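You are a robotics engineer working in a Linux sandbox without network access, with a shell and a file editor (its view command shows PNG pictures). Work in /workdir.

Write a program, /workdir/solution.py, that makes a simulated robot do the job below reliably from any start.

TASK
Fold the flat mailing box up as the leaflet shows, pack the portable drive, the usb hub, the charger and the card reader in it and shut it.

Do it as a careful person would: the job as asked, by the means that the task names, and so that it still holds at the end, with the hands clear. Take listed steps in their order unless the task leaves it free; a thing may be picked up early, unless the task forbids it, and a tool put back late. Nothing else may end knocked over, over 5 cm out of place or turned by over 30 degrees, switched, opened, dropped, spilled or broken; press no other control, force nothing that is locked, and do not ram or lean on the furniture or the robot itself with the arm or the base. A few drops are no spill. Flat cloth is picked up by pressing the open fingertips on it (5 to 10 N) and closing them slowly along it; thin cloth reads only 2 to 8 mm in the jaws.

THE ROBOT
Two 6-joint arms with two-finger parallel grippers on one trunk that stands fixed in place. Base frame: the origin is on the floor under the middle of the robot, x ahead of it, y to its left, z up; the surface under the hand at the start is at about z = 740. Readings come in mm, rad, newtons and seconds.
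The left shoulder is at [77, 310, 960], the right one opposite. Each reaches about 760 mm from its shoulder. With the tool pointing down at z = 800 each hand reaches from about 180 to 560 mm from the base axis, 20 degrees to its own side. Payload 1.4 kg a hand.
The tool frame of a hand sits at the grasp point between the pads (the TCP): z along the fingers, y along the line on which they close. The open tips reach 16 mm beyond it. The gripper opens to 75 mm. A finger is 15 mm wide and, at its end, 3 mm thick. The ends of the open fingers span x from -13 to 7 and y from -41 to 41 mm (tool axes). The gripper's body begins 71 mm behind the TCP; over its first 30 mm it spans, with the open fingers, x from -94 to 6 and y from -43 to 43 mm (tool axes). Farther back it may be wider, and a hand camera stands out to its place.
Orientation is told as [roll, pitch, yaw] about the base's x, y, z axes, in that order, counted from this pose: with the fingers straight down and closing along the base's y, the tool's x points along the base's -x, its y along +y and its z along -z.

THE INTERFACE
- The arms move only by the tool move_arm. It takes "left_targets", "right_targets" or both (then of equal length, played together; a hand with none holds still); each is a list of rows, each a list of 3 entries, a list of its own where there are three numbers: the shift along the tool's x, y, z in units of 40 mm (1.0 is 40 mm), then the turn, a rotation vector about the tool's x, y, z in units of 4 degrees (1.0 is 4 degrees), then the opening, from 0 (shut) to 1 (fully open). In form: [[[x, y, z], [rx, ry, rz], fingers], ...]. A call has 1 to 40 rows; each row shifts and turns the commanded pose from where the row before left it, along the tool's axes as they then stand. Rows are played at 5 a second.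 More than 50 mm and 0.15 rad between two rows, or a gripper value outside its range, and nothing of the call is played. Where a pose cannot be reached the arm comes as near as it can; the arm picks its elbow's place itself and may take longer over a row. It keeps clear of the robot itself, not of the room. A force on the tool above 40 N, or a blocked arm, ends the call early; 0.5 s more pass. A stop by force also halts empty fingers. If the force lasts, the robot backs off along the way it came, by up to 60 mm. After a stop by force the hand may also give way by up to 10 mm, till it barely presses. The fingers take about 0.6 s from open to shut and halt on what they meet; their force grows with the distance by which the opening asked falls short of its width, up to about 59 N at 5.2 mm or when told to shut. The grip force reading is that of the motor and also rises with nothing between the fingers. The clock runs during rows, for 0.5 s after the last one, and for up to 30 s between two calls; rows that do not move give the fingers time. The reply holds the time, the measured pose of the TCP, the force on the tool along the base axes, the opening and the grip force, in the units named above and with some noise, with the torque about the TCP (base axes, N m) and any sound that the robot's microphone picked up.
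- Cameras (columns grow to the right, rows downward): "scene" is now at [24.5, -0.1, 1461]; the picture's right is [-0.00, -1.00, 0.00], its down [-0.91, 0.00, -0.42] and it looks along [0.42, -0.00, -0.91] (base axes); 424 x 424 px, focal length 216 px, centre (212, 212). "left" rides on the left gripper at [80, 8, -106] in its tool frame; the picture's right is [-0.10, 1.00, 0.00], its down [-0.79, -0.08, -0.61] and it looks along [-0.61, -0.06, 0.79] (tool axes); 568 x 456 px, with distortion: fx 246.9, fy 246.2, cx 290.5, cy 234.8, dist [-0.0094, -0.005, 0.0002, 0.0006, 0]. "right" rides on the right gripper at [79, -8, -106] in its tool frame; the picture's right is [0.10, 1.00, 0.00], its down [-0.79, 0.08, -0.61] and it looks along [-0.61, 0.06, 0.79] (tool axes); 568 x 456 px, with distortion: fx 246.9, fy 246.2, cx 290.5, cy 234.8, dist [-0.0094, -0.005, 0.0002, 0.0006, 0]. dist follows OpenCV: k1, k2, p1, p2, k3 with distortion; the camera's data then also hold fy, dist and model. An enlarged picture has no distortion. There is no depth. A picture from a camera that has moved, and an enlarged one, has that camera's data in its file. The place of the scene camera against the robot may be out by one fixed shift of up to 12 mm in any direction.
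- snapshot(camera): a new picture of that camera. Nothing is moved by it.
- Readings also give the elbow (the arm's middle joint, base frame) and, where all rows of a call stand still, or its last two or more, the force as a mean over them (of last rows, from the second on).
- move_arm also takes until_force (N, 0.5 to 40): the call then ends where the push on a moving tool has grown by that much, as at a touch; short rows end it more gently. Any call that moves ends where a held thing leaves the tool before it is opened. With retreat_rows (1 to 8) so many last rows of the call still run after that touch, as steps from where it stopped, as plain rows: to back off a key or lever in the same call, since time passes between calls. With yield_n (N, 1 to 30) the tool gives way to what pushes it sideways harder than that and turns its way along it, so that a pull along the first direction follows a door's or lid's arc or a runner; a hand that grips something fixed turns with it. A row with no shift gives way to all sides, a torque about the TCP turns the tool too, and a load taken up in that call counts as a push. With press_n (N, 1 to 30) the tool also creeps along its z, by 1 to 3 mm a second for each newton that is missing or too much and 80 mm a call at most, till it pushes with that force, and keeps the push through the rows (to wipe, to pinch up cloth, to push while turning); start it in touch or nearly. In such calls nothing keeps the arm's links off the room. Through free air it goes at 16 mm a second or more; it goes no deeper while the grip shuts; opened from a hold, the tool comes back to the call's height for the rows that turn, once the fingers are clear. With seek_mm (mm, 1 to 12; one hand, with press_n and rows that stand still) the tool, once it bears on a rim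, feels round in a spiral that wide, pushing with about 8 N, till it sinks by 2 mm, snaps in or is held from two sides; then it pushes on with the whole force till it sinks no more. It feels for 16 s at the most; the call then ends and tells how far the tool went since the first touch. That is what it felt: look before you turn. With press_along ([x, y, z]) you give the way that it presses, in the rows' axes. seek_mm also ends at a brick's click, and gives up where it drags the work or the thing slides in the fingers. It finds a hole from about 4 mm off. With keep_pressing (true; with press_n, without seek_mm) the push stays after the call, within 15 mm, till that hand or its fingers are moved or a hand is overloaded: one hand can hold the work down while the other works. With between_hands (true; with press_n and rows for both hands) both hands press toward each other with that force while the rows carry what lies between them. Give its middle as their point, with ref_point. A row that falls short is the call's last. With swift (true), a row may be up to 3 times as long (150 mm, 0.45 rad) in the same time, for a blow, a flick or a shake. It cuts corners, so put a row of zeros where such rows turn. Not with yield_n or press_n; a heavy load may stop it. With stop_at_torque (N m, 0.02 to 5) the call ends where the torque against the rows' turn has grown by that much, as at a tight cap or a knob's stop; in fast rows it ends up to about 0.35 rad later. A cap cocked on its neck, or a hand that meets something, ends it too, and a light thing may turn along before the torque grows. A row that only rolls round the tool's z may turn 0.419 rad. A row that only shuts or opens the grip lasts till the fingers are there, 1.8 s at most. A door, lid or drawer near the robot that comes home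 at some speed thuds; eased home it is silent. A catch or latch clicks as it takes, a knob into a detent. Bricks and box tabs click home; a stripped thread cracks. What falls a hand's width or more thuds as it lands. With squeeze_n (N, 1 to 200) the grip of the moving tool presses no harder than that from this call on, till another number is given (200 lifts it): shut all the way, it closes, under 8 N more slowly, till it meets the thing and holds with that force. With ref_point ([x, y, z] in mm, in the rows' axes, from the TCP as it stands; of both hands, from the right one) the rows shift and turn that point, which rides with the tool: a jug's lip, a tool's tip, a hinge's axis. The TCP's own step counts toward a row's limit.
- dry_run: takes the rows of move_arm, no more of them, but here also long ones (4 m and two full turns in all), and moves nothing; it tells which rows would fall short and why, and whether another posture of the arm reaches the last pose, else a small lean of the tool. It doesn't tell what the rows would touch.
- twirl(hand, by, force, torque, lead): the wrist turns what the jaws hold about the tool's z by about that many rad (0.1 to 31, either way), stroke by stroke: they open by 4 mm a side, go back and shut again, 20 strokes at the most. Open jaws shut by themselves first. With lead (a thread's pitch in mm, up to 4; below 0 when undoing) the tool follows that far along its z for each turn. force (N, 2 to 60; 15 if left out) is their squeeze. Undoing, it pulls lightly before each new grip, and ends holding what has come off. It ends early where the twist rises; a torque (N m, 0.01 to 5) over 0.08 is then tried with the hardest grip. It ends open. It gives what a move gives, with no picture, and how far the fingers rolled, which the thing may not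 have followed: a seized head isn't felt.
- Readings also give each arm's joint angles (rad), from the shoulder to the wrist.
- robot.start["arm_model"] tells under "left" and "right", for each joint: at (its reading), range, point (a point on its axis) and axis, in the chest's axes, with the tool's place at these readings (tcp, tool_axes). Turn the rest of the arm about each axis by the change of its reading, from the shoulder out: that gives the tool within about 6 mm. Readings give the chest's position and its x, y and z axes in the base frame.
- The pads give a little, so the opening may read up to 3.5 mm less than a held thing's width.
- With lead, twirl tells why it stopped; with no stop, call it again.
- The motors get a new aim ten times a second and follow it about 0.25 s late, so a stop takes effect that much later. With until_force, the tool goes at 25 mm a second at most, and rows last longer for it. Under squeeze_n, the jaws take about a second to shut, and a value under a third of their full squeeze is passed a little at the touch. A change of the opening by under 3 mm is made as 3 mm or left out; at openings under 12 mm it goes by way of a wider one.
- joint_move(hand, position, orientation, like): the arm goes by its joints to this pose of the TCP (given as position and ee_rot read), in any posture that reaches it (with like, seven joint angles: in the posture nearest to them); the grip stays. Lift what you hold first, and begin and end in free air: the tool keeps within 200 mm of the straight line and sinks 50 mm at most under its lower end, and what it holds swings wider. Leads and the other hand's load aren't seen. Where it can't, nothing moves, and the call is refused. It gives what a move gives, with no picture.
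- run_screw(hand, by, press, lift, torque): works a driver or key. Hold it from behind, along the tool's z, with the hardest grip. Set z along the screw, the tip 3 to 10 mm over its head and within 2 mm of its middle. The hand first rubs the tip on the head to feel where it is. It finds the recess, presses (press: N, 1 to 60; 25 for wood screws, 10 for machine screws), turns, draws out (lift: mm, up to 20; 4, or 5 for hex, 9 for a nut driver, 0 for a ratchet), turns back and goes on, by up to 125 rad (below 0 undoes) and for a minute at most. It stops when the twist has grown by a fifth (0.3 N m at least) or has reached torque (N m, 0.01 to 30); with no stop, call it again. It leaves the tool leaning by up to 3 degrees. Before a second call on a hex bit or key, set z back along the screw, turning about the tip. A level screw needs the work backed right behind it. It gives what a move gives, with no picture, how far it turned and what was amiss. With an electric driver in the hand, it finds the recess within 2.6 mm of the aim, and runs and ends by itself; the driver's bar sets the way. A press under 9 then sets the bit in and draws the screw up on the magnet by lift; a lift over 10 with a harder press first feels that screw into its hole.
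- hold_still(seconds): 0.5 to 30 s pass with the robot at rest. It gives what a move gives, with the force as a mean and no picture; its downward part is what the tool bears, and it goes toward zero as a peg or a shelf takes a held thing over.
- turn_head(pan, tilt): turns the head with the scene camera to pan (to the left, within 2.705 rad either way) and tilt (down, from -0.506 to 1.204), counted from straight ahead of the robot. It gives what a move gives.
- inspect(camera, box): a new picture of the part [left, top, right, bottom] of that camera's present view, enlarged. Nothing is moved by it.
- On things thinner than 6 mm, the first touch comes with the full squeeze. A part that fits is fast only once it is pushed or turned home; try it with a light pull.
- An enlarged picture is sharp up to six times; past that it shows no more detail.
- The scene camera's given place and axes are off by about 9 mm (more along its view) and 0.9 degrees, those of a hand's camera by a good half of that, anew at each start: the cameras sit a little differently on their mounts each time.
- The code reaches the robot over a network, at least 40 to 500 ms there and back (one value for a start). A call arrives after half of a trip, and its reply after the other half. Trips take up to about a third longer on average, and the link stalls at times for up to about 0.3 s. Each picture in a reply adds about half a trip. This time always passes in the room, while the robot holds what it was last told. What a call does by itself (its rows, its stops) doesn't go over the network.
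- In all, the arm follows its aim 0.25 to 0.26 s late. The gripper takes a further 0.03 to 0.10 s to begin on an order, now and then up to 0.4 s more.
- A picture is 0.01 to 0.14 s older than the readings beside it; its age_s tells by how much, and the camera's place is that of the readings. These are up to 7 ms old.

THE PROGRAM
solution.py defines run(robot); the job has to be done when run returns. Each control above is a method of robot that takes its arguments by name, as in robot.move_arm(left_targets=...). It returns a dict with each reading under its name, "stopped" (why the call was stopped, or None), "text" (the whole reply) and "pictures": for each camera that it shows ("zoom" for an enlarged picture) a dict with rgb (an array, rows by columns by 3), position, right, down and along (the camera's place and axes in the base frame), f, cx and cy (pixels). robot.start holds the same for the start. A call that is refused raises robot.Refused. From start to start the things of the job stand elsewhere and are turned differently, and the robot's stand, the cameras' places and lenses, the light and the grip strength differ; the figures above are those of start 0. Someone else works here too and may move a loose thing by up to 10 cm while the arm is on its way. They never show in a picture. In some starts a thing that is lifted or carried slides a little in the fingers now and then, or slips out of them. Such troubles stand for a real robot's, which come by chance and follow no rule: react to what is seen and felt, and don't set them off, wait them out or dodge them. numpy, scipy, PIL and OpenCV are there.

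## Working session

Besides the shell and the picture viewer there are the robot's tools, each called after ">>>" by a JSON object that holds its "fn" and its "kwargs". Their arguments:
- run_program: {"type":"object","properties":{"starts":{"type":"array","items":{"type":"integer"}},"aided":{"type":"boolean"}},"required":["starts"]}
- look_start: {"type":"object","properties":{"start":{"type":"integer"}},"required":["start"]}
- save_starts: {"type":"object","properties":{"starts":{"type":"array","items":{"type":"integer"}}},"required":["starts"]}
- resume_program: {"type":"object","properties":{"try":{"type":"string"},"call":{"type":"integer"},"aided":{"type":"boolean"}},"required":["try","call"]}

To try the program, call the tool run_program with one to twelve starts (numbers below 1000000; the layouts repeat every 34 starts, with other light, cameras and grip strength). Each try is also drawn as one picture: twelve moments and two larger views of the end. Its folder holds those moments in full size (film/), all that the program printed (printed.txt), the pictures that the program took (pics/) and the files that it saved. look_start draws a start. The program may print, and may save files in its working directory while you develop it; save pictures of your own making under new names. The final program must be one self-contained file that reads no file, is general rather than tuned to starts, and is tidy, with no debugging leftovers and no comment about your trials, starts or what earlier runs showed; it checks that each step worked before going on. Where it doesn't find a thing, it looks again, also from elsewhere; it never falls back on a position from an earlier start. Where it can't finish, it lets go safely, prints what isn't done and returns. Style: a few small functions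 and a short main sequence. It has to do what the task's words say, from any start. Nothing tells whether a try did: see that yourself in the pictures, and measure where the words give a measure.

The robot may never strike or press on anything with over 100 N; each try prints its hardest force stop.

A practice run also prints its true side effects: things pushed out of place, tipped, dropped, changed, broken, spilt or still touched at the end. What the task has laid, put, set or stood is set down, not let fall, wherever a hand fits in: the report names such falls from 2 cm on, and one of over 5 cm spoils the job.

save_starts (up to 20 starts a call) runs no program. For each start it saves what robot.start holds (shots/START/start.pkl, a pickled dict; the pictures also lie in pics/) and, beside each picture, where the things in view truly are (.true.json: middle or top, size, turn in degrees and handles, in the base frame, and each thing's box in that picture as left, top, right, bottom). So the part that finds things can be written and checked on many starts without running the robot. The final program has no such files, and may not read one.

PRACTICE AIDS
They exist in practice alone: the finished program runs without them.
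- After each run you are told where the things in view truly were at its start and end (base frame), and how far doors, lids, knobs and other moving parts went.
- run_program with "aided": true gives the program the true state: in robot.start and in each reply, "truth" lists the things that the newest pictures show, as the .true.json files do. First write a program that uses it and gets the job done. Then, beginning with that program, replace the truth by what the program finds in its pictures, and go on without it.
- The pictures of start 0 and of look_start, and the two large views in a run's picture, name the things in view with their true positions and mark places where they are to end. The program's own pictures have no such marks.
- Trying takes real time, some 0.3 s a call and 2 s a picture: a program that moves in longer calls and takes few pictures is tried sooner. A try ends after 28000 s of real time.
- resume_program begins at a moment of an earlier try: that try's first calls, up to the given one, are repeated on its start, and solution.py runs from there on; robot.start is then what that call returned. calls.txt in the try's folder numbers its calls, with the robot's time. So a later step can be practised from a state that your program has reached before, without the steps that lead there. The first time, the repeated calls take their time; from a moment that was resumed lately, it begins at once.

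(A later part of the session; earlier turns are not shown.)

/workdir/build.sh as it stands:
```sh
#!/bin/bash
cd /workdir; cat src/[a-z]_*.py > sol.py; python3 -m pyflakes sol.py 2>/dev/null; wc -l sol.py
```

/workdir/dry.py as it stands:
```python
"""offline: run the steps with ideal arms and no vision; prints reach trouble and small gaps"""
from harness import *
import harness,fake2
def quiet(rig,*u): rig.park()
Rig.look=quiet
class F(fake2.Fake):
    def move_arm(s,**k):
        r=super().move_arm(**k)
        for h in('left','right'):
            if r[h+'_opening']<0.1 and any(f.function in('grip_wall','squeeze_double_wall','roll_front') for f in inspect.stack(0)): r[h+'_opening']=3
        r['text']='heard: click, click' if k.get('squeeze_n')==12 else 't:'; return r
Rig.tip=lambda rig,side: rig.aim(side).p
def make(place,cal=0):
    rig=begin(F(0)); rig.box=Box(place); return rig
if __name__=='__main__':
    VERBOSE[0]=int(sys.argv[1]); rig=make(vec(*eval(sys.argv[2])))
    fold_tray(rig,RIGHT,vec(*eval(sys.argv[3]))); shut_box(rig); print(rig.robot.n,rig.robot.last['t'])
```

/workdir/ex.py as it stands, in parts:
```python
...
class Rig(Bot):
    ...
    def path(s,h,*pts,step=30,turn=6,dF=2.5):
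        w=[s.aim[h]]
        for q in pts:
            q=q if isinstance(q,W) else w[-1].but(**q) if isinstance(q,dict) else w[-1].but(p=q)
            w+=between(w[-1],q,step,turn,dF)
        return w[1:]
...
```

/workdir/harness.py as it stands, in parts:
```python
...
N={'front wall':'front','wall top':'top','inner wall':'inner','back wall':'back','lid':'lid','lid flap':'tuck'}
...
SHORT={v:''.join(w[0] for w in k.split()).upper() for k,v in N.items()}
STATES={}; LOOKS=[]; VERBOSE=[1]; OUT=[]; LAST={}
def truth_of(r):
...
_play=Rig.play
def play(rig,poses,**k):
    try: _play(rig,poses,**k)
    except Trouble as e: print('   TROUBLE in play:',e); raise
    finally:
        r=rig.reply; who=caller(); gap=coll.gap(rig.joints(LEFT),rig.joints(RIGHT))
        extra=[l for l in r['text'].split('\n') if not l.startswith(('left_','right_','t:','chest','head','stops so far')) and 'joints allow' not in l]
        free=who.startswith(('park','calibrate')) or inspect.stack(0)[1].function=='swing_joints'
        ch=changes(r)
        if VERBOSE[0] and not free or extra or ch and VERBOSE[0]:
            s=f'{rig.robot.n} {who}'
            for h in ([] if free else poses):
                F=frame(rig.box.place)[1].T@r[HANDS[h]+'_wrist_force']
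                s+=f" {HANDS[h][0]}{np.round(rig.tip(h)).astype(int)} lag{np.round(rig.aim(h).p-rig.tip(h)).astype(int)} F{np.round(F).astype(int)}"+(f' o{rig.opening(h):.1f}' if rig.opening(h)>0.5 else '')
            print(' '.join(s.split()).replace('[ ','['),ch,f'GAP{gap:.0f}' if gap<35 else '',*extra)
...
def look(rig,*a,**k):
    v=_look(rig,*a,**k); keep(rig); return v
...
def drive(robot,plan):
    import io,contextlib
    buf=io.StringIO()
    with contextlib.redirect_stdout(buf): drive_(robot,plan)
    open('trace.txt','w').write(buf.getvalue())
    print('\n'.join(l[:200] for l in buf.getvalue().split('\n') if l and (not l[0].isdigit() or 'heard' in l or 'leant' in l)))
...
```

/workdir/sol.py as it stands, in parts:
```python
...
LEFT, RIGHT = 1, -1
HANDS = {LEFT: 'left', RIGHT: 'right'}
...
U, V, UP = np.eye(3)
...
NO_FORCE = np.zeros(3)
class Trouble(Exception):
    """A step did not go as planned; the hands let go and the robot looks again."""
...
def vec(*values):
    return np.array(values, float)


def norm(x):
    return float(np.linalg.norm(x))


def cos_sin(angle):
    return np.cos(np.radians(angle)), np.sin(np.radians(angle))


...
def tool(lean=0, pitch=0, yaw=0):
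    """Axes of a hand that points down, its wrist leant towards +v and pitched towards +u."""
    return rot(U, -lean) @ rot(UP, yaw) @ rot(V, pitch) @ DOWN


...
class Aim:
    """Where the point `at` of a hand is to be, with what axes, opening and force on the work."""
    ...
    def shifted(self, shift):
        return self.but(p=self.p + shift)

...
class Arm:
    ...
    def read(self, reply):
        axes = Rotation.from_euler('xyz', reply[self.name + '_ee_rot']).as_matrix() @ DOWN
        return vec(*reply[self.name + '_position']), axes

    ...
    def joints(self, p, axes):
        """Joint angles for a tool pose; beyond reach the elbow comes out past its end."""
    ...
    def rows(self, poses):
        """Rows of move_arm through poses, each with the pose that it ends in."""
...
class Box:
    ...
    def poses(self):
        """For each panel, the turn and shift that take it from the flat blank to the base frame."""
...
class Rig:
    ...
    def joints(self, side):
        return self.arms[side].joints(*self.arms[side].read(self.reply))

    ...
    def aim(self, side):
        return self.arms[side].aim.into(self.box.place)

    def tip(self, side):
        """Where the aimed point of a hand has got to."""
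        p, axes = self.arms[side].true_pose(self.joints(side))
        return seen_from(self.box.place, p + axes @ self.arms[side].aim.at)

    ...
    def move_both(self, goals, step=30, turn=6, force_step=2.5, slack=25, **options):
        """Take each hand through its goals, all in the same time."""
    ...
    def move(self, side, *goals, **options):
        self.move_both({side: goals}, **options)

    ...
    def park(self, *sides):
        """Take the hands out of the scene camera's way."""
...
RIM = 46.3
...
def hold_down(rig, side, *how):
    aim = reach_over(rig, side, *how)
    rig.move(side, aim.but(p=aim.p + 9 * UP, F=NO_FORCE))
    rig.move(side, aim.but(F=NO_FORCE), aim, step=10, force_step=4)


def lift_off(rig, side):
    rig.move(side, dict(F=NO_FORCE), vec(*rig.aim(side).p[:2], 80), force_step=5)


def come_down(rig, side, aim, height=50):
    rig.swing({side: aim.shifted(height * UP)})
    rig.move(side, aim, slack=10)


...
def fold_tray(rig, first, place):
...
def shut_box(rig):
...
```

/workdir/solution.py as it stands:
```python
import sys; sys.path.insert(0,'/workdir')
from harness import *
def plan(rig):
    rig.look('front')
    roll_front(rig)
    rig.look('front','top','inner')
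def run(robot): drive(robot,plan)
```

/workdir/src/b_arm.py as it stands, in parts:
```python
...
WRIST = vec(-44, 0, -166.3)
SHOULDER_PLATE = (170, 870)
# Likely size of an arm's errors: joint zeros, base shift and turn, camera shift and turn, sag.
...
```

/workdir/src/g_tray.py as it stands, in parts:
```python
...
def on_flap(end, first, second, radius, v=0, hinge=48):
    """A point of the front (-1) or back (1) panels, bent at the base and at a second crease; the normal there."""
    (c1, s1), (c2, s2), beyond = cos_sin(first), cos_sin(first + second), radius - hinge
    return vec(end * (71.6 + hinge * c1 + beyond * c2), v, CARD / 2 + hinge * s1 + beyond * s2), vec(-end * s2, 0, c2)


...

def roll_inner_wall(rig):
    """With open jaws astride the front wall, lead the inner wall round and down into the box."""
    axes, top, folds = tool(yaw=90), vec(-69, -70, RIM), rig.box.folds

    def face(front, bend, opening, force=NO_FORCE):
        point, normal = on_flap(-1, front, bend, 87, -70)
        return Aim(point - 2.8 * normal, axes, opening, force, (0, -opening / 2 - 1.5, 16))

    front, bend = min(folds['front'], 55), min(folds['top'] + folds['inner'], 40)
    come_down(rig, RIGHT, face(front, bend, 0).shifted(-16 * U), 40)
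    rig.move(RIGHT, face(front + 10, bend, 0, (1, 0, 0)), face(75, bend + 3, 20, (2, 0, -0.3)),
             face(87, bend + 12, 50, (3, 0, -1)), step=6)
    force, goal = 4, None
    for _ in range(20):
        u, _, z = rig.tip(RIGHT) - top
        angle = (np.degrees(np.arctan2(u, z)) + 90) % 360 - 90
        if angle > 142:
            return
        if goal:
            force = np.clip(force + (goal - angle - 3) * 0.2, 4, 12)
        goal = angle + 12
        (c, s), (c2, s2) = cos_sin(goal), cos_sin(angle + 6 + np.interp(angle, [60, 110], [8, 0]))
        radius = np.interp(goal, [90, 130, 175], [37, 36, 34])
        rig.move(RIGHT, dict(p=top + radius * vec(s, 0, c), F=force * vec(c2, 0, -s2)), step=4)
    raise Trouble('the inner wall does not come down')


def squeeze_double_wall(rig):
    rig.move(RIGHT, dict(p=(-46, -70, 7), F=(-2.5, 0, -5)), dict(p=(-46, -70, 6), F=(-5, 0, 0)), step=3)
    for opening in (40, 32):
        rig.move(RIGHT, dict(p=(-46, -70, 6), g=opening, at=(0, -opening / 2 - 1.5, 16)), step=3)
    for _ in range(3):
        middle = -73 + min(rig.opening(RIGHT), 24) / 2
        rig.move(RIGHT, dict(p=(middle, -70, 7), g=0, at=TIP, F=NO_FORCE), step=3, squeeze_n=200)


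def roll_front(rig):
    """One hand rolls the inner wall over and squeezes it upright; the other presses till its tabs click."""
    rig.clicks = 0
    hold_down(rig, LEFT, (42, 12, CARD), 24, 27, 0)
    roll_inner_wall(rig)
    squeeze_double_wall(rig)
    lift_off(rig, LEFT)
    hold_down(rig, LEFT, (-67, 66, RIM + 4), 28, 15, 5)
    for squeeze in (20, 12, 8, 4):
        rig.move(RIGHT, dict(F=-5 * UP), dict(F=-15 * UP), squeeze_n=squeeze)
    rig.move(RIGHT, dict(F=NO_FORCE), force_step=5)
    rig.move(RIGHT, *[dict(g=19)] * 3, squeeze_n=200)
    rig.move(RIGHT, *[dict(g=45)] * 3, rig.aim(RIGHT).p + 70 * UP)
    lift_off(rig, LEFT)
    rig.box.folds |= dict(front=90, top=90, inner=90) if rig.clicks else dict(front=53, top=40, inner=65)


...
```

```bash
cd /workdir && sed -i 's/SHOULDER_PLATE = (170, 870)/SHOULDER_PLATE = (172, 850)/' src/b_arm.py && ./build.sh && python3 dry.py 1 350,-32,0 350,-30,0 > tmp/dry.txt; grep -E "roll|squeeze|GAP" tmp/dry.txt | cut -c1-120 | tail -32; tail -1 tmp/dry.txt
```

```text
1343 sol.py
105 roll_inner_wall:1080 r[-71 -70 88] lag[0 0 0] F[0 1 0] o50.0  
106 roll_inner_wall:1093 r[-63 -70 83] lag[0 0 0] F[0 1 0] o50.0  
107 roll_inner_wall:1093 r[-55 -70 81] lag[0 0 0] F[0 1 0] o50.0  
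108 roll_inner_wall:1093 r[-49 -70 77] lag[0 0 0] F[0 1 0] o50.0  
109 roll_inner_wall:1093 r[-43 -70 72] lag[0 0 0] F[0 1 0] o50.0  
110 roll_inner_wall:1093 r[-38 -70 66] lag[0 0 0] F[0 1 0] o50.0  
111 roll_inner_wall:1093 r[-34 -70 59] lag[0 0 0] F[0 1 0] o50.0  
112 roll_inner_wall:1093 r[-32 -70 52] lag[0 0 0] F[0 1 0] o50.0  
113 roll_inner_wall:1093 r[-32 -70 44] lag[0 0 0] F[0 1 0] o50.0  
114 roll_inner_wall:1093 r[-34 -70 36] lag[0 0 0] F[0 1 0] o50.0  
115 roll_inner_wall:1093 r[-37 -70 29] lag[0 0 0] F[0 1 0] o50.0  
116 roll_inner_wall:1093 r[-41 -70 23] lag[0 0 0] F[0 1 0] o50.0  
117 roll_inner_wall:1093 r[-47 -70 19] lag[0 0 0] F[0 1 0] o50.0  
118 roll_inner_wall:1093 r[-53 -70 15] lag[0 0 0] F[0 1 0] o50.0  
119 squeeze_double_wall:1098 r[-46 -70 6] lag[0 0 0] F[0 1 0] o50.0  
120 squeeze_double_wall:1100 r[-46 -70 6] lag[0 0 0] F[0 1 0] o40.0  
121 squeeze_double_wall:1100 r[-46 -70 6] lag[0 0 0] F[0 1 0] o32.0  
122 squeeze_double_wall:1103 r[-61 -70 7] lag[0 0 0] F[0 1 0] o3.0  
123 squeeze_double_wall:1103 r[-72 -70 7] lag[0 0 0] F[0 1 0] o3.0  
124 squeeze_double_wall:1103 r[-72 -70 7] lag[0 0 0] F[0 1 0] o3.0  
125 lift_off:864 l[42 12 80] lag[0 0 0] F[0 0 0] o3.0  GAP24
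127 hold_down:859 l[-67 66 59] lag[0 0 0] F[0 0 0] o3.0  GAP31
129 roll_front:1115 r[-72 -70 7] lag[0 0 0] F[0 1 0] o3.0  
130 roll_front:1115 r[-72 -70 7] lag[0 0 0] F[0 1 0] o3.0   heard: click, click
131 roll_front:1115 r[-72 -70 7] lag[0 0 0] F[0 1 0] o3.0  
132 roll_front:1115 r[-72 -70 7] lag[0 0 0] F[0 1 0] o3.0  
133 roll_front:1116 r[-72 -70 7] lag[0 0 0] F[0 1 0] o3.0  
134 roll_front:1117 r[-72 -70 7] lag[0 0 0] F[0 1 0] o19.0  
135 roll_front:1118 r[-72 -70 77] lag[0 0 0] F[0 1 0] o45.0  
136 lift_off:864 l[-67 66 80] lag[0 0 0] F[0 0 0] o3.0  GAP12
248 569.9999999999994
```

```bash
cd /workdir && python3 - <<'E'
s=open('src/g_tray.py').read()
s=s.replace("""    rig.move(RIGHT, dict(F=NO_FORCE), force_step=5)
    rig.move(RIGHT, *[dict(g=19)] * 3, squeeze_n=200)
    rig.move(RIGHT, *[dict(g=45)] * 3, rig.aim(RIGHT).p + 70 * UP)
    lift_off(rig, LEFT)
""","""    rig.move_both({RIGHT: [dict(F=NO_FORCE)], LEFT: [dict(F=NO_FORCE), (-67, 90, 90)]}, force_step=5)
    rig.park(LEFT)
    rig.move(RIGHT, *[dict(g=19)] * 3, squeeze_n=200)
    rig.move(RIGHT, *[dict(g=45)] * 3, rig.aim(RIGHT).p + 70 * UP)
""")
open('src/g_tray.py','w').write(s)
E
./build.sh
```

```text
1343 sol.py
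```

>>> {"fn": "resume_program", "kwargs": {"try": "068_start0", "call": 270, "aided": true}}

```text
start 0: the program ran to its end; ended at 549 s after 27 calls; force stops 0; side effects: parcel is still touched; parcel inner is still touched; picture: runs/069_start0/film.png
truly, at the start (base frame, mm): flat mailing box middle [350.0, -32.0, 741.0], turned -90.0 degrees; portable drive middle [295.0, 263.0, 748.0], turned -107.0 degrees; flat mailing box inside top [352.0, -32.0, 743.0], turned -90.0 degrees; usb hub middle [529.0, 177.0, 749.0], turned -27.0 degrees; charger middle [278.0, -281.0, 750.0], turned 28.0 degrees; card reader middle [498.0, -258.0, 748.0], turned -143.0 degrees; key brush middle [245.0, 445.0, 781.0], turned -90.0 degrees; lens pen middle [245.0, 505.0, 773.0], turned -90.0 degrees; flat mailing box right side middle [350.0, -156.0, 741.0], turned to 0.0 degrees (shut 90.0, open 0.0); flat mailing box right front ear middle [253.0, -156.0, 741.0], turned to -0.0 degrees (shut 90.0, open 0.0); air bulb middle [245.0, 385.0, 784.0], turned -90.0 degrees; flat mailing box front wall middle [256.0, -32.0, 741.0], turned to -0.0 degrees (shut 90.0, open 0.0); flat mailing box wall top middle [230.0, -32.0, 741.0], turned to -0.0 degrees (shut 90.0, open 0.0); flat mailing box inner wall middle [205.0, -32.0, 741.0], turned to 0.0 degrees (shut 90.0, open 0.0); flat mailing box right back ear middle [444.0, -156.0, 741.0], turned to 0.0 degrees (shut 90.0, open 0.0); flat mailing box back wall middle [445.0, -32.0, 741.0], turned to -0.0 degrees (shut 90.0, open 0.0)
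truly, at the end (base frame, mm): flat mailing box middle [349.0, -38.0, 741.0], turned -89.0 degrees; portable drive middle [295.0, 263.0, 748.0], turned -107.0 degrees; flat mailing box inside top [351.0, -38.0, 743.0], turned -89.0 degrees; usb hub middle [529.0, 177.0, 749.0], turned -27.0 degrees; charger middle [278.0, -281.0, 750.0], turned 28.0 degrees; card reader middle [498.0, -258.0, 748.0], turned -143.0 degrees; flat mailing box right front ear middle [297.0, -118.0, 766.0], turned to 119.0 degrees (shut 90.0, open 0.0); flat mailing box back wall middle [444.0, -36.0, 741.0], turned to 0.2 degrees (shut 90.0, open 0.0); flat mailing box left back ear middle [414.0, 42.0, 766.0], turned to 93.5 degrees (shut 90.0, open 0.0); flat mailing box right side middle [352.0, -142.0, 764.0], turned to 85.0 degrees (shut 90.0, open 0.0); flat mailing box wall top middle [283.0, -40.0, 788.0], turned to 60.8 degrees (shut 90.0, open 0.0); flat mailing box inner wall middle [308.0, -39.0, 788.0], turned to 30.4 degrees (shut 90.0, open 0.0); flat mailing box front wall middle [279.0, -40.0, 764.0], turned to 92.0 degrees (shut 90.0, open 0.0); flat mailing box left side middle [347.0, 65.0, 764.0], turned to 85.0 degrees (shut 90.0, open 0.0); flat mailing box right back ear middle [419.0, -115.0, 766.0], turned to 91.5 degrees (shut 90.0, open 0.0); flat mailing box left front ear middle [293.0, 39.0, 766.0], turned to 118.7 degrees (shut 90.0, open 0.0)
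truly, parts that move: flat mailing box right side turns from 90 (shut) to 0 (open) degrees: 0 at the start, 0 to 85 on the way, 85 at the end; flat mailing box right front ear turns from 90 (shut) to 0 (open) degrees: -0 at the start, -0 to 119 on the way, 119 at the end; flat mailing box front wall turns from 90 (shut) to 0 (open) degrees: -0 at the start, -0 to 94.8 on the way, 92 at the end; flat mailing box wall top turns from 90 (shut) to 0 (open) degrees: -0 at the start, -0 to 60.8 on the way, 60.8 at the end; flat mailing box inner wall turns from 90 (shut) to 0 (open) degrees: 0 at the start, 0 to 30.4 on the way, 30.4 at the end; flat mailing box right back ear turns from 90 (shut) to 0 (open) degrees: 0 at the start, 0 to 91.5 on the way, 91.5 at the end; flat mailing box back wall turns from 90 (shut) to 0 (open) degrees: -0 at the start, -0.1 to 0.2 on the way, 0.2 at the end; flat mailing box left side turns from 90 (shut) to 0 (open) degrees: 81.6 at the start, 77.5 to 85 on the way, 85 at the end
state from /workdir/runs/068_start0/rigs.pkl 510.8
ENDED Trouble('the inner wall does not come down') [('plan', 5), ('roll_front', 1110), ('roll_inner_wall', 1094)]
end t=548 calls=27 real=66 cpu=2
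```

```bash
cd /workdir && cut -c1-190 runs/069_start0/trace.txt; ls runs/069_start0/film; python3 -c "
from PIL import Image
im=Image.open('runs/069_start0/film.png'); print(im.size)"
```

```text
state from /workdir/runs/068_start0/rigs.pkl 510.8
1 t511 LOOK q0.78 [351.2 -31.    2. ] true-[-2.2 -6.  -1. ] FW=44(nan) 0.3s
2 reach_over:853 LBE=94 LS=84 RBE=92 LFE=81 RS=77 FW=44 RFE=80 @349,-37,1 dri:295,263,8,y-107 hub:529,177,9,y-27 cha:278,-281,10,y28 rea:498,-258,8,y-143 
3 hold_down:859 l[44 11 11] lag[-2 1 1] F[0 -1 0]  
4 hold_down:860 l[44 15 0] lag[-2 -3 3] F[-2 4 27]  
6 come_down:869 r[-154 -71 60] lag[2 1 0] F[0 1 1]  
7 roll_inner_wall:1080 r[-66 -72 89] lag[-5 2 -1] F[-3 0 0] o49.5 RFE=89 IW=5 WT=5 LS=81 FW=89 LFE=89 
8 roll_inner_wall:1093 r[-52 -72 86] lag[-7 2 -4] F[-3 -1 1] o49.5 RFE=102 IW=10 WT=12 FW=93 LFE=108 
9 roll_inner_wall:1093 r[-43 -72 81] lag[-5 2 -4] F[-5 -1 5] o49.5 RFE=108 IW=13 WT=22 LFE=120 
10 roll_inner_wall:1093 r[-35 -72 74] lag[-6 2 -4] F[-2 -1 3] o49.5 RFE=110 WT=35 LS=79 FW=95 
11 roll_inner_wall:1093 r[-31 -72 68] lag[-5 2 -5] F[-3 -1 5] o49.5 WT=45 RS=75 LFE=118 
12 roll_inner_wall:1093 r[-29 -72 62] lag[-5 2 -5] F[-1 -1 6] o49.8 RFE=114 WT=54 RS=77 LFE=114 
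13 roll_inner_wall:1093 r[-28 -72 60] lag[-4 2 -7] F[-1 0 7] o49.8 WT=57 
14 roll_inner_wall:1093 r[-28 -72 58] lag[-4 2 -8] F[1 -1 10] o49.8 RFE=116 IW=15 RS=79 LFE=116 
15 roll_inner_wall:1093 r[-28 -72 57] lag[-4 2 -7] F[-1 0 12] o49.8 WT=59 
16 roll_inner_wall:1093 r[-28 -72 56] lag[-4 2 -8] F[-1 1 12] o49.8 IW=17 
17 roll_inner_wall:1093 r[-28 -73 54] lag[-4 3 -8] F[-1 1 16] o49.8 RFE=118 RS=81 LS=81 
18 roll_inner_wall:1093 r[-28 -72 53] lag[-4 2 -7] F[-2 0 17] o49.8 IW=20 LFE=118 
19 roll_inner_wall:1093 r[-28 -72 52] lag[-4 2 -7] F[-1 0 17] o49.8 IW=22 
20 roll_inner_wall:1093 r[-29 -72 51] lag[-4 2 -8] F[0 0 16] o49.8 IW=24 
21 roll_inner_wall:1093 r[-29 -72 51] lag[-3 2 -7] F[0 1 18] o49.8 RS=83 IW=25 FW=93 LS=83 
22 roll_inner_wall:1093 r[-30 -71 50] lag[-3 1 -7] F[0 0 18] o49.8  
23 roll_inner_wall:1093 r[-29 -72 49] lag[-3 2 -7] F[-1 0 17] o49.8 IW=28 
24 roll_inner_wall:1093 r[-30 -71 49] lag[-3 1 -7] F[0 1 18] o49.8  GAP35
25 roll_inner_wall:1093 r[-30 -71 48] lag[-2 1 -7] F[-1 1 16] o49.8 RS=84 IW=30 LS=84 GAP35
26 roll_inner_wall:1093 r[-30 -71 48] lag[-2 1 -7] F[1 0 17] o49.8 WT=61 GAP35
27 roll_inner_wall:1093 r[-30 -71 48] lag[-2 1 -8] F[1 1 17] o49.8  GAP35
ENDED Trouble('the inner wall does not come down') [('plan', 5), ('roll_front', 1110), ('roll_inner_wall', 1094)]
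end t=548 calls=27 real=66 cpu=2
00_496s.png
01_496s.png
02_496s.png
03_523s.png
04_523s.png
05_523s.png
06_523s.png
07_523s.png
08_523s.png
09_549s.png
10_549s.png
11_549s.png
(1280, 1000)
```

```bash
cd /workdir && python3 - <<'E'
s=open('src/g_tray.py').read()
a=s.index('def roll_inner_wall'); b=s.index('def squeeze_double_wall')
new='''def on_inner_wall(front, bend, opening, force=NO_FORCE):
    point, normal = on_flap(-1, front, bend, 87, -70)
    return Aim(point - 2.8 * normal, tool(yaw=90), opening, force, (0, -opening / 2 - 1.5, 16))


def lead_inner_wall(rig, most):
    """Lead the inner wall round the top of the front wall; give up early where it takes over so many N."""
    top, force, goal = vec(-69, -70, RIM), 4, None
    for _ in range(20):
        u, _, z = rig.tip(RIGHT) - top
        angle = (np.degrees(np.arctan2(u, z)) + 90) % 360 - 90
        if goal:
            force = np.clip(force + (goal - angle - 3) * 0.2, 4, 12)
        if angle > 142 or (angle < 100 and force > most):
            break
        goal = angle + 12
        (c, s), (c2, s2) = cos_sin(goal), cos_sin(max(angle + 6 + np.interp(angle, [60, 110], [8, 0]), 45))
        radius = np.interp(goal, [90, 130, 175], [37, 36, 34])
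        rig.move(RIGHT, dict(p=top + radius * vec(s, 0, c), F=force * vec(c2, 0, -s2)), step=4)
    return angle


def roll_inner_wall(rig):
    """With open jaws astride the front wall, roll the inner wall into the box.

    Where the ears get pushed in and prop it up, the hand eases off so that they spring back.
    """
    front, bend = min(rig.box.folds['front'], 55), min(rig.box.folds['top'] + rig.box.folds['inner'], 40)
    come_down(rig, RIGHT, on_inner_wall(front, bend, 0).shifted(-16 * U), 40)
    rig.move(RIGHT, on_inner_wall(front + 10, bend, 0, (1, 0, 0)), step=6)
    for most in (7.5, 9, 11, 12):
        rig.move(RIGHT, on_inner_wall(76, bend + 5, 30, (2, 0, -bend / 30)),
                 on_inner_wall(86, bend + 12, 50, (2.5, 0, -0.5 - bend / 16)), step=6)
        angle = lead_inner_wall(rig, most)
        if angle > 142:
            return
        bend = 0.5 * angle
        rig.move(RIGHT, on_inner_wall(84, bend + 15, 50, (1.5, 0, -2)), on_inner_wall(62, bend, 30), step=8)
    raise Trouble('the inner wall does not come down')


'''
open('src/g_tray.py','w').write(s[:a]+new+s[b:])
E
./build.sh;  python3 dry.py 1 350,-32,0 350,-30,0 > tmp/dry.txt; tail -1 tmp/dry.txt
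```

```text
1357 sol.py
249 573.1999999999994
```

>>> {"fn": "resume_program", "kwargs": {"try": "068_start0", "call": 270, "aided": true}}

```text
start 0: the program ran to its end; ended at 580 s after 47 calls; force stops 0; side effects: parcel front is still touched; parcel inner is still touched; picture: runs/070_start0/film.png
truly, at the start (base frame, mm): flat mailing box middle [350.0, -32.0, 741.0], turned -90.0 degrees; portable drive middle [295.0, 263.0, 748.0], turned -107.0 degrees; flat mailing box inside top [352.0, -32.0, 743.0], turned -90.0 degrees; usb hub middle [529.0, 177.0, 749.0], turned -27.0 degrees; charger middle [278.0, -281.0, 750.0], turned 28.0 degrees; card reader middle [498.0, -258.0, 748.0], turned -143.0 degrees; key brush middle [245.0, 445.0, 781.0], turned -90.0 degrees; lens pen middle [245.0, 505.0, 773.0], turned -90.0 degrees; flat mailing box right side middle [350.0, -156.0, 741.0], turned to 0.0 degrees (shut 90.0, open 0.0); flat mailing box right front ear middle [253.0, -156.0, 741.0], turned to -0.0 degrees (shut 90.0, open 0.0); air bulb middle [245.0, 385.0, 784.0], turned -90.0 degrees; flat mailing box front wall middle [256.0, -32.0, 741.0], turned to -0.0 degrees (shut 90.0, open 0.0); flat mailing box wall top middle [230.0, -32.0, 741.0], turned to -0.0 degrees (shut 90.0, open 0.0); flat mailing box inner wall middle [205.0, -32.0, 741.0], turned to 0.0 degrees (shut 90.0, open 0.0); flat mailing box right back ear middle [444.0, -156.0, 741.0], turned to 0.0 degrees (shut 90.0, open 0.0); flat mailing box back wall middle [445.0, -32.0, 741.0], turned to -0.0 degrees (shut 90.0, open 0.0)
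truly, at the end (base frame, mm): flat mailing box middle [347.0, -38.0, 742.0], turned -88.0 degrees; portable drive middle [295.0, 263.0, 748.0], turned -107.0 degrees; flat mailing box inside top [349.0, -38.0, 744.0], turned -88.0 degrees; usb hub middle [529.0, 177.0, 749.0], turned -27.0 degrees; charger middle [278.0, -281.0, 750.0], turned 28.0 degrees; card reader middle [498.0, -258.0, 748.0], turned -143.0 degrees; flat mailing box right front ear middle [280.0, -114.0, 765.0], turned to 89.6 degrees (shut 90.0, open 0.0); flat mailing box inner wall middle [281.0, -40.0, 767.0], turned to 110.6 degrees (shut 90.0, open 0.0); flat mailing box front wall middle [275.0, -40.0, 764.0], turned to 90.0 degrees (shut 90.0, open 0.0); flat mailing box right side middle [349.0, -141.0, 765.0], turned to 88.2 degrees (shut 90.0, open 0.0); flat mailing box wall top middle [278.0, -40.0, 788.0], turned to 69.5 degrees (shut 90.0, open 0.0); flat mailing box left side middle [344.0, 64.0, 765.0], turned to 88.3 degrees (shut 90.0, open 0.0); flat mailing box left back ear middle [411.0, 40.0, 766.0], turned to 93.4 degrees (shut 90.0, open 0.0); flat mailing box left front ear middle [276.0, 33.0, 765.0], turned to 89.6 degrees (shut 90.0, open 0.0); flat mailing box right back ear middle [416.0, -113.0, 766.0], turned to 91.4 degrees (shut 90.0, open 0.0); flat mailing box back wall middle [441.0, -36.0, 743.0], turned to -0.6 degrees (shut 90.0, open 0.0)
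truly, parts that move: flat mailing box right side turns from 90 (shut) to 0 (open) degrees: 0 at the start, 0 to 90.4 on the way, 88.2 at the end; flat mailing box right front ear turns from 90 (shut) to 0 (open) degrees: -0 at the start, -0 to 132.1 on the way, 89.6 at the end; flat mailing box front wall turns from 90 (shut) to 0 (open) degrees: -0 at the start, -0 to 99 on the way, 90 at the end; flat mailing box wall top turns from 90 (shut) to 0 (open) degrees: -0 at the start, -0 to 98.3 on the way, 69.5 at the end; flat mailing box inner wall turns from 90 (shut) to 0 (open) degrees: 0 at the start, 0 to 111.5 on the way, 110.6 at the end; flat mailing box right back ear turns from 90 (shut) to 0 (open) degrees: 0 at the start, 0 to 91.5 on the way, 91.4 at the end; flat mailing box back wall turns from 90 (shut) to 0 (open) degrees: -0 at the start, -0.6 to 0.3 on the way, -0.6 at the end; flat mailing box left back ear turns from 90 (shut) to 0 (open) degrees: 93.5 at the start, 93.4 to 93.5 on the way, 93.4 at the end
state from /workdir/runs/069_start0/rigs.pkl 511.0
   TROUBLE in play: a pose was out of reach
47 reach_over:853 @347,-38,2  left hand out of reach, approached as far as the arm can: row 4 (row 4: the arm would meet the other arm; short by 18.0 mm and 0.035 rad) the right forearm leant on somet
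ENDED Trouble('a pose was out of reach') [('plan', 5), ('roll_front', 1127), ('hold_down', 858), ('reach_over', 853), ('swing', 575), ('swing_joints', 567), ('play', 36), ('play', 549)]
end t=580 calls=47 real=129 cpu=2
```

```bash
cd /workdir && cut -c1-290 runs/070_start0/trace.txt; cat coll.py
```

```text
state from /workdir/runs/069_start0/rigs.pkl 511.0
1 t511 LOOK q0.77 [351.5 -31.    2. ] true-[-2.5 -6.  -1. ] FW=44(nan) 0.3s
2 reach_over:853 LBE=94 RBE=92 LS=84 LFE=81 RS=77 FW=44 RFE=80 @349,-37,1 dri:295,263,8,y-107 hub:529,177,9,y-27 cha:278,-281,10,y28 rea:498,-258,8,y-143 
3 hold_down:859 l[44 11 12] lag[-2 1 0] F[0 -1 0]  
4 hold_down:860 l[44 16 0] lag[-2 -4 3] F[-2 4 27]  
6 come_down:869 r[-155 -71 59] lag[2 1 0] F[0 1 1]  
7 roll_inner_wall:1099 r[-131 -70 72] lag[6 0 -3] F[-4 0 3] FW=51 
8 roll_inner_wall:1101 r[-69 -72 89] lag[-3 2 -1] F[-2 -1 0] o49.8 RFE=89 IW=4 WT=5 LS=81 FW=87 LFE=89 @350,-38,2 
9 lead_inner_wall:1088 r[-59 -70 84] lag[-2 0 -1] F[-3 -1 2] o49.5 RFE=94 IW=7 WT=9 FW=91 LFE=96 
10 lead_inner_wall:1088 r[-52 -71 81] lag[-1 1 -2] F[-4 -1 4] o49.5 RFE=106 IW=10 WT=13 FW=94 LFE=117 
11 lead_inner_wall:1088 r[-45 -71 78] lag[-1 1 -3] F[-4 0 5] o49.5 RFE=123 IW=12 WT=16 LS=76 FW=96 RS=76 LFE=126 
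12 lead_inner_wall:1088 r[-39 -71 75] lag[-2 1 -4] F[-3 -2 5] o49.5 RFE=131 WT=24 LS=74 LFE=128 
13 lead_inner_wall:1088 r[-34 -71 69] lag[-3 1 -3] F[-2 -1 5] o49.8 WT=35 FW=98 
14 lead_inner_wall:1088 r[-31 -70 63] lag[-4 0 -3] F[0 0 5] o49.8 WT=46 RS=74 LS=72 LFE=126 
15 lead_inner_wall:1088 r[-29 -70 60] lag[-3 0 -7] F[-1 -1 7] o49.8 WT=50 
16 lead_inner_wall:1088 r[-29 -71 59] lag[-3 1 -7] F[-2 -1 9] o49.8 WT=52 LFE=129 
17 lead_inner_wall:1088 r[-29 -71 58] lag[-4 1 -8] F[-2 1 12] o49.8 LS=73 
18 roll_inner_wall:1107 r[-92 -70 83] lag[1 0 -1] F[-1 0 0] o29.7 RFE=80 IW=2 WT=28 FW=64 LFE=81 
19 roll_inner_wall:1101 r[-44 -70 79] lag[-5 0 0] F[-3 -1 2] o49.5 RFE=100 IW=4 WT=35 FW=91 LFE=100 
20 lead_inner_wall:1088 r[-36 -70 72] lag[-5 0 -1] F[-1 0 2] o49.5 RFE=107 IW=6 WT=42 FW=94 LFE=107 
21 lead_inner_wall:1088 r[-32 -69 65] lag[-4 -1 -3] F[-3 -1 4] o49.8 RFE=112 IW=10 WT=50 RS=76 LS=76 LFE=112 
22 lead_inner_wall:1088 r[-30 -69 60] lag[-3 -1 -4] F[-1 -1 6] o49.5 RFE=116 IW=12 WT=56 RS=78 LS=78 LFE=115 
23 lead_inner_wall:1088 r[-30 -70 58] lag[-2 0 -7] F[-1 1 8] o49.5  
24 lead_inner_wall:1088 r[-30 -69 57] lag[-2 -1 -8] F[-2 0 10] o49.5 WT=58 IW=14 
25 lead_inner_wall:1088 r[-30 -69 56] lag[-2 -1 -7] F[-2 1 13] o49.5 RFE=118 RS=80 LS=80 LFE=117 
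26 lead_inner_wall:1088 r[-30 -70 55] lag[-2 0 -7] F[-2 1 15] o49.5 WT=61 
27 roll_inner_wall:1107 r[-92 -70 83] lag[2 0 -1] F[1 1 0] o29.7 RFE=82 IW=2 WT=34 FW=60 LFE=82 
28 roll_inner_wall:1101 r[-44 -70 77] lag[-5 0 1] F[-3 -2 1] o49.5 RFE=93 IW=4 WT=42 FW=88 LFE=93 
29 lead_inner_wall:1088 r[-35 -70 71] lag[-5 0 -2] F[-3 -1 4] o49.5 RFE=99 IW=8 WT=46 FW=92 LFE=99 
30 lead_inner_wall:1088 r[-33 -70 67] lag[-2 0 -5] F[-3 0 6] o49.5 IW=15 
31 lead_inner_wall:1088 r[-31 -70 61] lag[-2 0 -4] F[-2 -1 6] o49.5 WT=55 RS=82 LS=82 
32 lead_inner_wall:1088 r[-30 -70 57] lag[-2 0 -4] F[1 0 6] o49.5 IW=19 WT=60 
33 lead_inner_wall:1088 r[-29 -71 49] lag[-3 1 -1] F[2 -1 6] o49.8 WT=71 RS=86 LS=86 
34 lead_inner_wall:1088 r[-31 -70 43] lag[-2 0 -2] F[1 0 5] o49.8 WT=81 RS=88 LS=88 GAP33
35 lead_inner_wall:1088 r[-35 -70 34] lag[1 0 2] F[1 0 4] o49.8 RFE=93 RS=90 WT=96 FW=90 LS=90 LFE=92 GAP32
36 lead_inner_wall:1088 r[-36 -70 30] lag[-2 0 -3] F[2 0 6] o49.8 WT=98 IW=23 GAP31
37 lead_inner_wall:1088 r[-39 -70 26] lag[-2 0 -2] F[3 1 6] o49.8 RFE=91 IW=31 LFE=90 GAP31
38 lead_inner_wall:1088 r[-44 -70 21] lag[0 0 -1] F[4 1 5] o49.8 IW=44 GAP32
39 lead_inner_wall:1088 r[-48 -70 18] lag[-1 0 -2] F[4 -1 4] o49.8 IW=54 GAP33
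40 squeeze_double_wall:1112 r[-46 -71 8] lag[0 1 -2] F[3 0 3] o50.1 IW=58 GAP32
41 squeeze_double_wall:1114 r[-47 -71 8] lag[1 1 -2] F[3 0 2] o40.2 IW=60 GAP31
42 squeeze_double_wall:1114 r[-49 -71 9] lag[3 1 -3] F[4 0 3] o32.7 IW=63 WT=96 GAP30
43 squeeze_double_wall:1117 r[-66 -71 10] lag[5 1 -3] F[-3 0 2] o8.4 IW=111 RS=88 WT=69 LS=88 GAP30
44 squeeze_double_wall:1117 r[-67 -70 11] lag[-2 0 -4] F[4 3 2] o8.4  GAP30
45 squeeze_double_wall:1117 r[-67 -70 11] lag[-2 0 -4] F[3 3 2] o8.4  GAP30
46 lift_off:864 l[44 12 82] lag[-2 0 -2] F[0 1 -1] @349,-39,1 tilt1 
   TROUBLE in play: a pose was out of reach
47 reach_over:853 @347,-38,2  left hand out of reach, approached as far as the arm can: row 4 (row 4: the arm would meet the other arm; short by 18.0 mm and 0.035 rad) the right forearm leant on something, up to 4 N
ENDED Trouble('a pose was out of reach') [('plan', 5), ('roll_front', 1127), ('hold_down', 858), ('reach_over', 853), ('swing', 575), ('swing_joints', 567), ('play', 36), ('play', 549)]
end t=580 calls=47 real=129 cpu=2
from cal import *
def chain(a,b,r,n): return [(*(A(*a)+(A(*b)-A(*a))*k),r) for k in np.linspace(0,1,n)]
HAND=np.array(chain((-44,0,-166),(-44,0,-105),36,4)+chain((-20,-25,-86),(-20,25,-86),24,3)+chain((-72,-25,-86),(-72,25,-86),24,3)+chain((0,0,-150),(70,0,-115),13,5)+[(82,0,-108,26)]+chain((0,0,10),(-30,0,-55),10,4))
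def balls(h,a):
    p,R,pts,ax=fk(h,a,True)
    return np.r_[np.c_[p+HAND[:,:3]@R.T,HAND[:,3]],chain(pts[2],pts[3],42,8),chain(pts[3],pts[4],48,3)]
def gap(al,ar,who=False):
    L,R=balls('left',al),balls('right',ar); D=np.linalg.norm(L[:,None,:3]-R[:,:3],axis=2)-L[:,None,3]-R[:,3]
    return (D.min(),np.unravel_index(D.argmin(),D.shape)) if who else D.min()
if __name__=='__main__':
    import sys
    for run in sys.argv[1:]:
        log,ml=pickle.load(open(f'runs/{run}_start0/log.pkl','rb')); cur={}; out=[]
        for h in SIGN:
            if log: cur[h]=ik(h,*readpose(log[0]['read'],h))[0]
        for h,ac,am,F,T in ml:
            cur[h]=am
            if len(cur)==2: g,w=gap(cur['left'],cur['right'],True); out.append(f'{g:.0f}({w[0]},{w[1]})')
        print(run,' '.join(out))
```

```bash
cd /workdir && python3 - <<'E'
s=open('harness.py').read()
s=s.replace("""def play(rig,poses,**k):
    try:""","""def way_gap(rig,poses):
    P={h:[e for _,e in rig.arms[h].rows(poses[h])] if h in poses else [rig.arms[h].told] for h in HANDS}
    if min(norm(a[0]-b[0]) for a in P[LEFT] for b in P[RIGHT])>330: return 99
    return min(coll.gap(*[rig.arms[h].joints(*P[h][min(i,len(P[h])-1)][:2]) for h in HANDS]) for i in range(max(map(len,P.values()))))
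def play(rig,poses,**k):
    wg=way_gap(rig,poses) if DRY else 99
    try:""").replace("gap=coll.gap(rig.joints(LEFT),rig.joints(RIGHT))","gap=min(wg,coll.gap(rig.joints(LEFT),rig.joints(RIGHT)))").replace("or extra or ch and","or extra or gap<30 or ch and").replace("STATES={};","DRY=[]; STATES={};")
open('harness.py','w').write(s)
s=open('dry.py').read()
s=s.replace("Rig.look=quiet","Rig.look=quiet; DRY.append(1)")
open('dry.py','w').write(s)
s=open('src/g_tray.py').read()
s=s.replace("""    lift_off(rig, LEFT)
    hold_down(rig, LEFT, (-67, 66, RIM + 4), 28, 15, 5)""","""    rig.move(LEFT, dict(F=NO_FORCE), (42, 45, 65), (20, 110, 80), force_step=5)
    hold_down(rig, LEFT, (-67, 70, RIM + 4), 28, 15, 5)""")
open('src/g_tray.py','w').write(s)
E
./build.sh;  python3 dry.py 1 350,-32,0 350,-30,0 > tmp/dry.txt; grep GAP tmp/dry.txt | cut -c1-130; tail -1 tmp/dry.txt
```

```text
1357 sol.py
126 roll_front:1126 l[20 110 80] lag[0 0 0] F[0 0 0] o3.0  GAP16
127 reach_over:853  GAP29
128 hold_down:859 l[-67 70 59] lag[0 0 0] F[0 0 0] o3.0  GAP34
129 hold_down:860 l[-67 70 50] lag[0 0 0] F[0 0 0] o3.0  GAP30
134 roll_front:1130 r[-72 -70 7] lag[0 0 0] F[0 1 0] o3.0 l[-67 90 90] lag[0 0 0] F[0 0 0] o3.0  GAP30
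249 573.3999999999994
```

```bash
cd /workdir && sed -i 's/(42, 45, 65), (20, 110, 80), force_step=5)/(42, 62, 20), (35, 110, 80), force_step=5)/' src/g_tray.py && ./build.sh;  python3 dry.py 1 350,-32,0 350,-30,0 > tmp/dry.txt; grep GAP tmp/dry.txt | cut -c1-130; tail -1 tmp/dry.txt; cat > solution.py <<'E'
import sys; sys.path.insert(0,'/workdir')
from harness import *
def plan(rig):
    rig.look('front')
    fold_tray(rig,RIGHT,vec(351,-30,2))
    shut_box(rig)
def run(robot): drive(robot,plan)
E
```

```text
1357 sol.py
126 roll_front:1126 l[35 110 80] lag[0 0 0] F[0 0 0] o3.0  GAP16
127 reach_over:853  GAP29
128 hold_down:859 l[-67 70 59] lag[0 0 0] F[0 0 0] o3.0  GAP34
129 hold_down:860 l[-67 70 50] lag[0 0 0] F[0 0 0] o3.0  GAP30
134 roll_front:1130 r[-72 -70 7] lag[0 0 0] F[0 1 0] o3.0 l[-67 90 90] lag[0 0 0] F[0 0 0] o3.0  GAP30
249 573.1999999999995
```

>>> {"fn": "resume_program", "kwargs": {"try": "068_start0", "call": 270, "aided": true}}

```text
start 0: the program ran to its end; ended at 754 s after 142 calls; force stops 0; side effects: none; picture: runs/071_start0/film.png
truly, at the start (base frame, mm): flat mailing box middle [350.0, -32.0, 741.0], turned -90.0 degrees; portable drive middle [295.0, 263.0, 748.0], turned -107.0 degrees; flat mailing box inside top [352.0, -32.0, 743.0], turned -90.0 degrees; usb hub middle [529.0, 177.0, 749.0], turned -27.0 degrees; charger middle [278.0, -281.0, 750.0], turned 28.0 degrees; card reader middle [498.0, -258.0, 748.0], turned -143.0 degrees; key brush middle [245.0, 445.0, 781.0], turned -90.0 degrees; lens pen middle [245.0, 505.0, 773.0], turned -90.0 degrees; flat mailing box right side middle [350.0, -156.0, 741.0], turned to 0.0 degrees (shut 90.0, open 0.0); flat mailing box right front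 ear middle [253.0, -156.0, 741.0], turned to -0.0 degrees (shut 90.0, open 0.0); air bulb middle [245.0, 385.0, 784.0], turned -90.0 degrees; flat mailing box front wall middle [256.0, -32.0, 741.0], turned to -0.0 degrees (shut 90.0, open 0.0); flat mailing box wall top middle [230.0, -32.0, 741.0], turned to -0.0 degrees (shut 90.0, open 0.0); flat mailing box inner wall middle [205.0, -32.0, 741.0], turned to 0.0 degrees (shut 90.0, open 0.0); flat mailing box right back ear middle [444.0, -156.0, 741.0], turned to 0.0 degrees (shut 90.0, open 0.0); flat mailing box back wall middle [445.0, -32.0, 741.0], turned to -0.0 degrees (shut 90.0, open 0.0)
truly, at the end (base frame, mm): flat mailing box middle [337.0, -20.0, 741.0], turned -91.0 degrees; portable drive middle [295.0, 263.0, 748.0], turned -107.0 degrees; flat mailing box inside top [339.0, -20.0, 743.0], turned -91.0 degrees; usb hub middle [529.0, 176.0, 749.0], turned -27.0 degrees; charger middle [278.0, -281.0, 750.0], turned 28.0 degrees; card reader middle [498.0, -258.0, 748.0], turned -143.0 degrees; key brush middle [245.0, 445.0, 781.0], turned -90.0 degrees; air bulb middle [245.0, 385.0, 784.0], turned -90.0 degrees; lens pen middle [245.0, 505.0, 773.0], turned -90.0 degrees; purple cloth middle [446.0, 296.0, 760.0], its own corners [[392.0, 222.0, 742.0], [460.0, 269.0, 741.0], [571.0, 291.0, 741.0], [341.0, 377.0, 741.0]], 31% lying open; kit tray middle [426.0, 540.0, 753.0], turned -90.0 degrees; flat mailing box right side middle [335.0, -122.0, 764.0], turned to 89.5 degrees (shut 90.0, open 0.0); flat mailing box right front ear middle [267.0, -91.0, 764.0], turned to 89.6 degrees (shut 90.0, open 0.0); flat mailing box right back ear middle [403.0, -98.0, 764.0], turned to 91.2 degrees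 (shut 90.0, open 0.0); flat mailing box left side middle [339.0, 81.0, 764.0], turned to 91.6 degrees (shut 90.0, open 0.0); flat mailing box wall top middle [268.0, -18.0, 787.0], turned to 90.6 degrees (shut 90.0, open 0.0)
truly, parts that move: flat mailing box right side turns from 90 (shut) to 0 (open) degrees: 0 at the start, 0 to 90.5 on the way, 89.5 at the end; flat mailing box right front ear turns from 90 (shut) to 0 (open) degrees: -0 at the start, -0 to 131.7 on the way, 89.6 at the end; flat mailing box front wall turns from 90 (shut) to 0 (open) degrees: -0 at the start, -0 to 99 on the way, 89.4 at the end; flat mailing box wall top turns from 90 (shut) to 0 (open) degrees: -0 at the start, -0 to 98.6 on the way, 90.6 at the end; flat mailing box inner wall turns from 90 (shut) to 0 (open) degrees: 0 at the start, 0 to 112.7 on the way, 88.5 at the end; flat mailing box right back ear turns from 90 (shut) to 0 (open) degrees: 0 at the start, 0 to 91.5 on the way, 91.2 at the end; flat mailing box back wall turns from 90 (shut) to 0 (open) degrees: -0 at the start, -0.8 to 35.7 on the way, 12.6 at the end; flat mailing box left back ear turns from 90 (shut) to 0 (open) degrees: 93.5 at the start, 86.2 to 93.5 on the way, 89.4 at the end
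state from /workdir/runs/070_start0/rigs.pkl 511.0
51 roll_front:1129 r[-68 -69 7] lag[-1 -1 0] F[1 0 10] o9.0 IW=93 WT=88 @347,-37,2 tilt1  heard: click, click
sliding the box into place: no hand can slide the box
sliding the box into place: no hand can slide the box
sliding the box into place: no hand can slide the box
ENDED GiveUp('sliding the box into place') [('plan', 6), ('shut_box', 1354), ('keep_at', 1326), ('ensure', 1320)]
end t=753 calls=142 real=436 cpu=10
```

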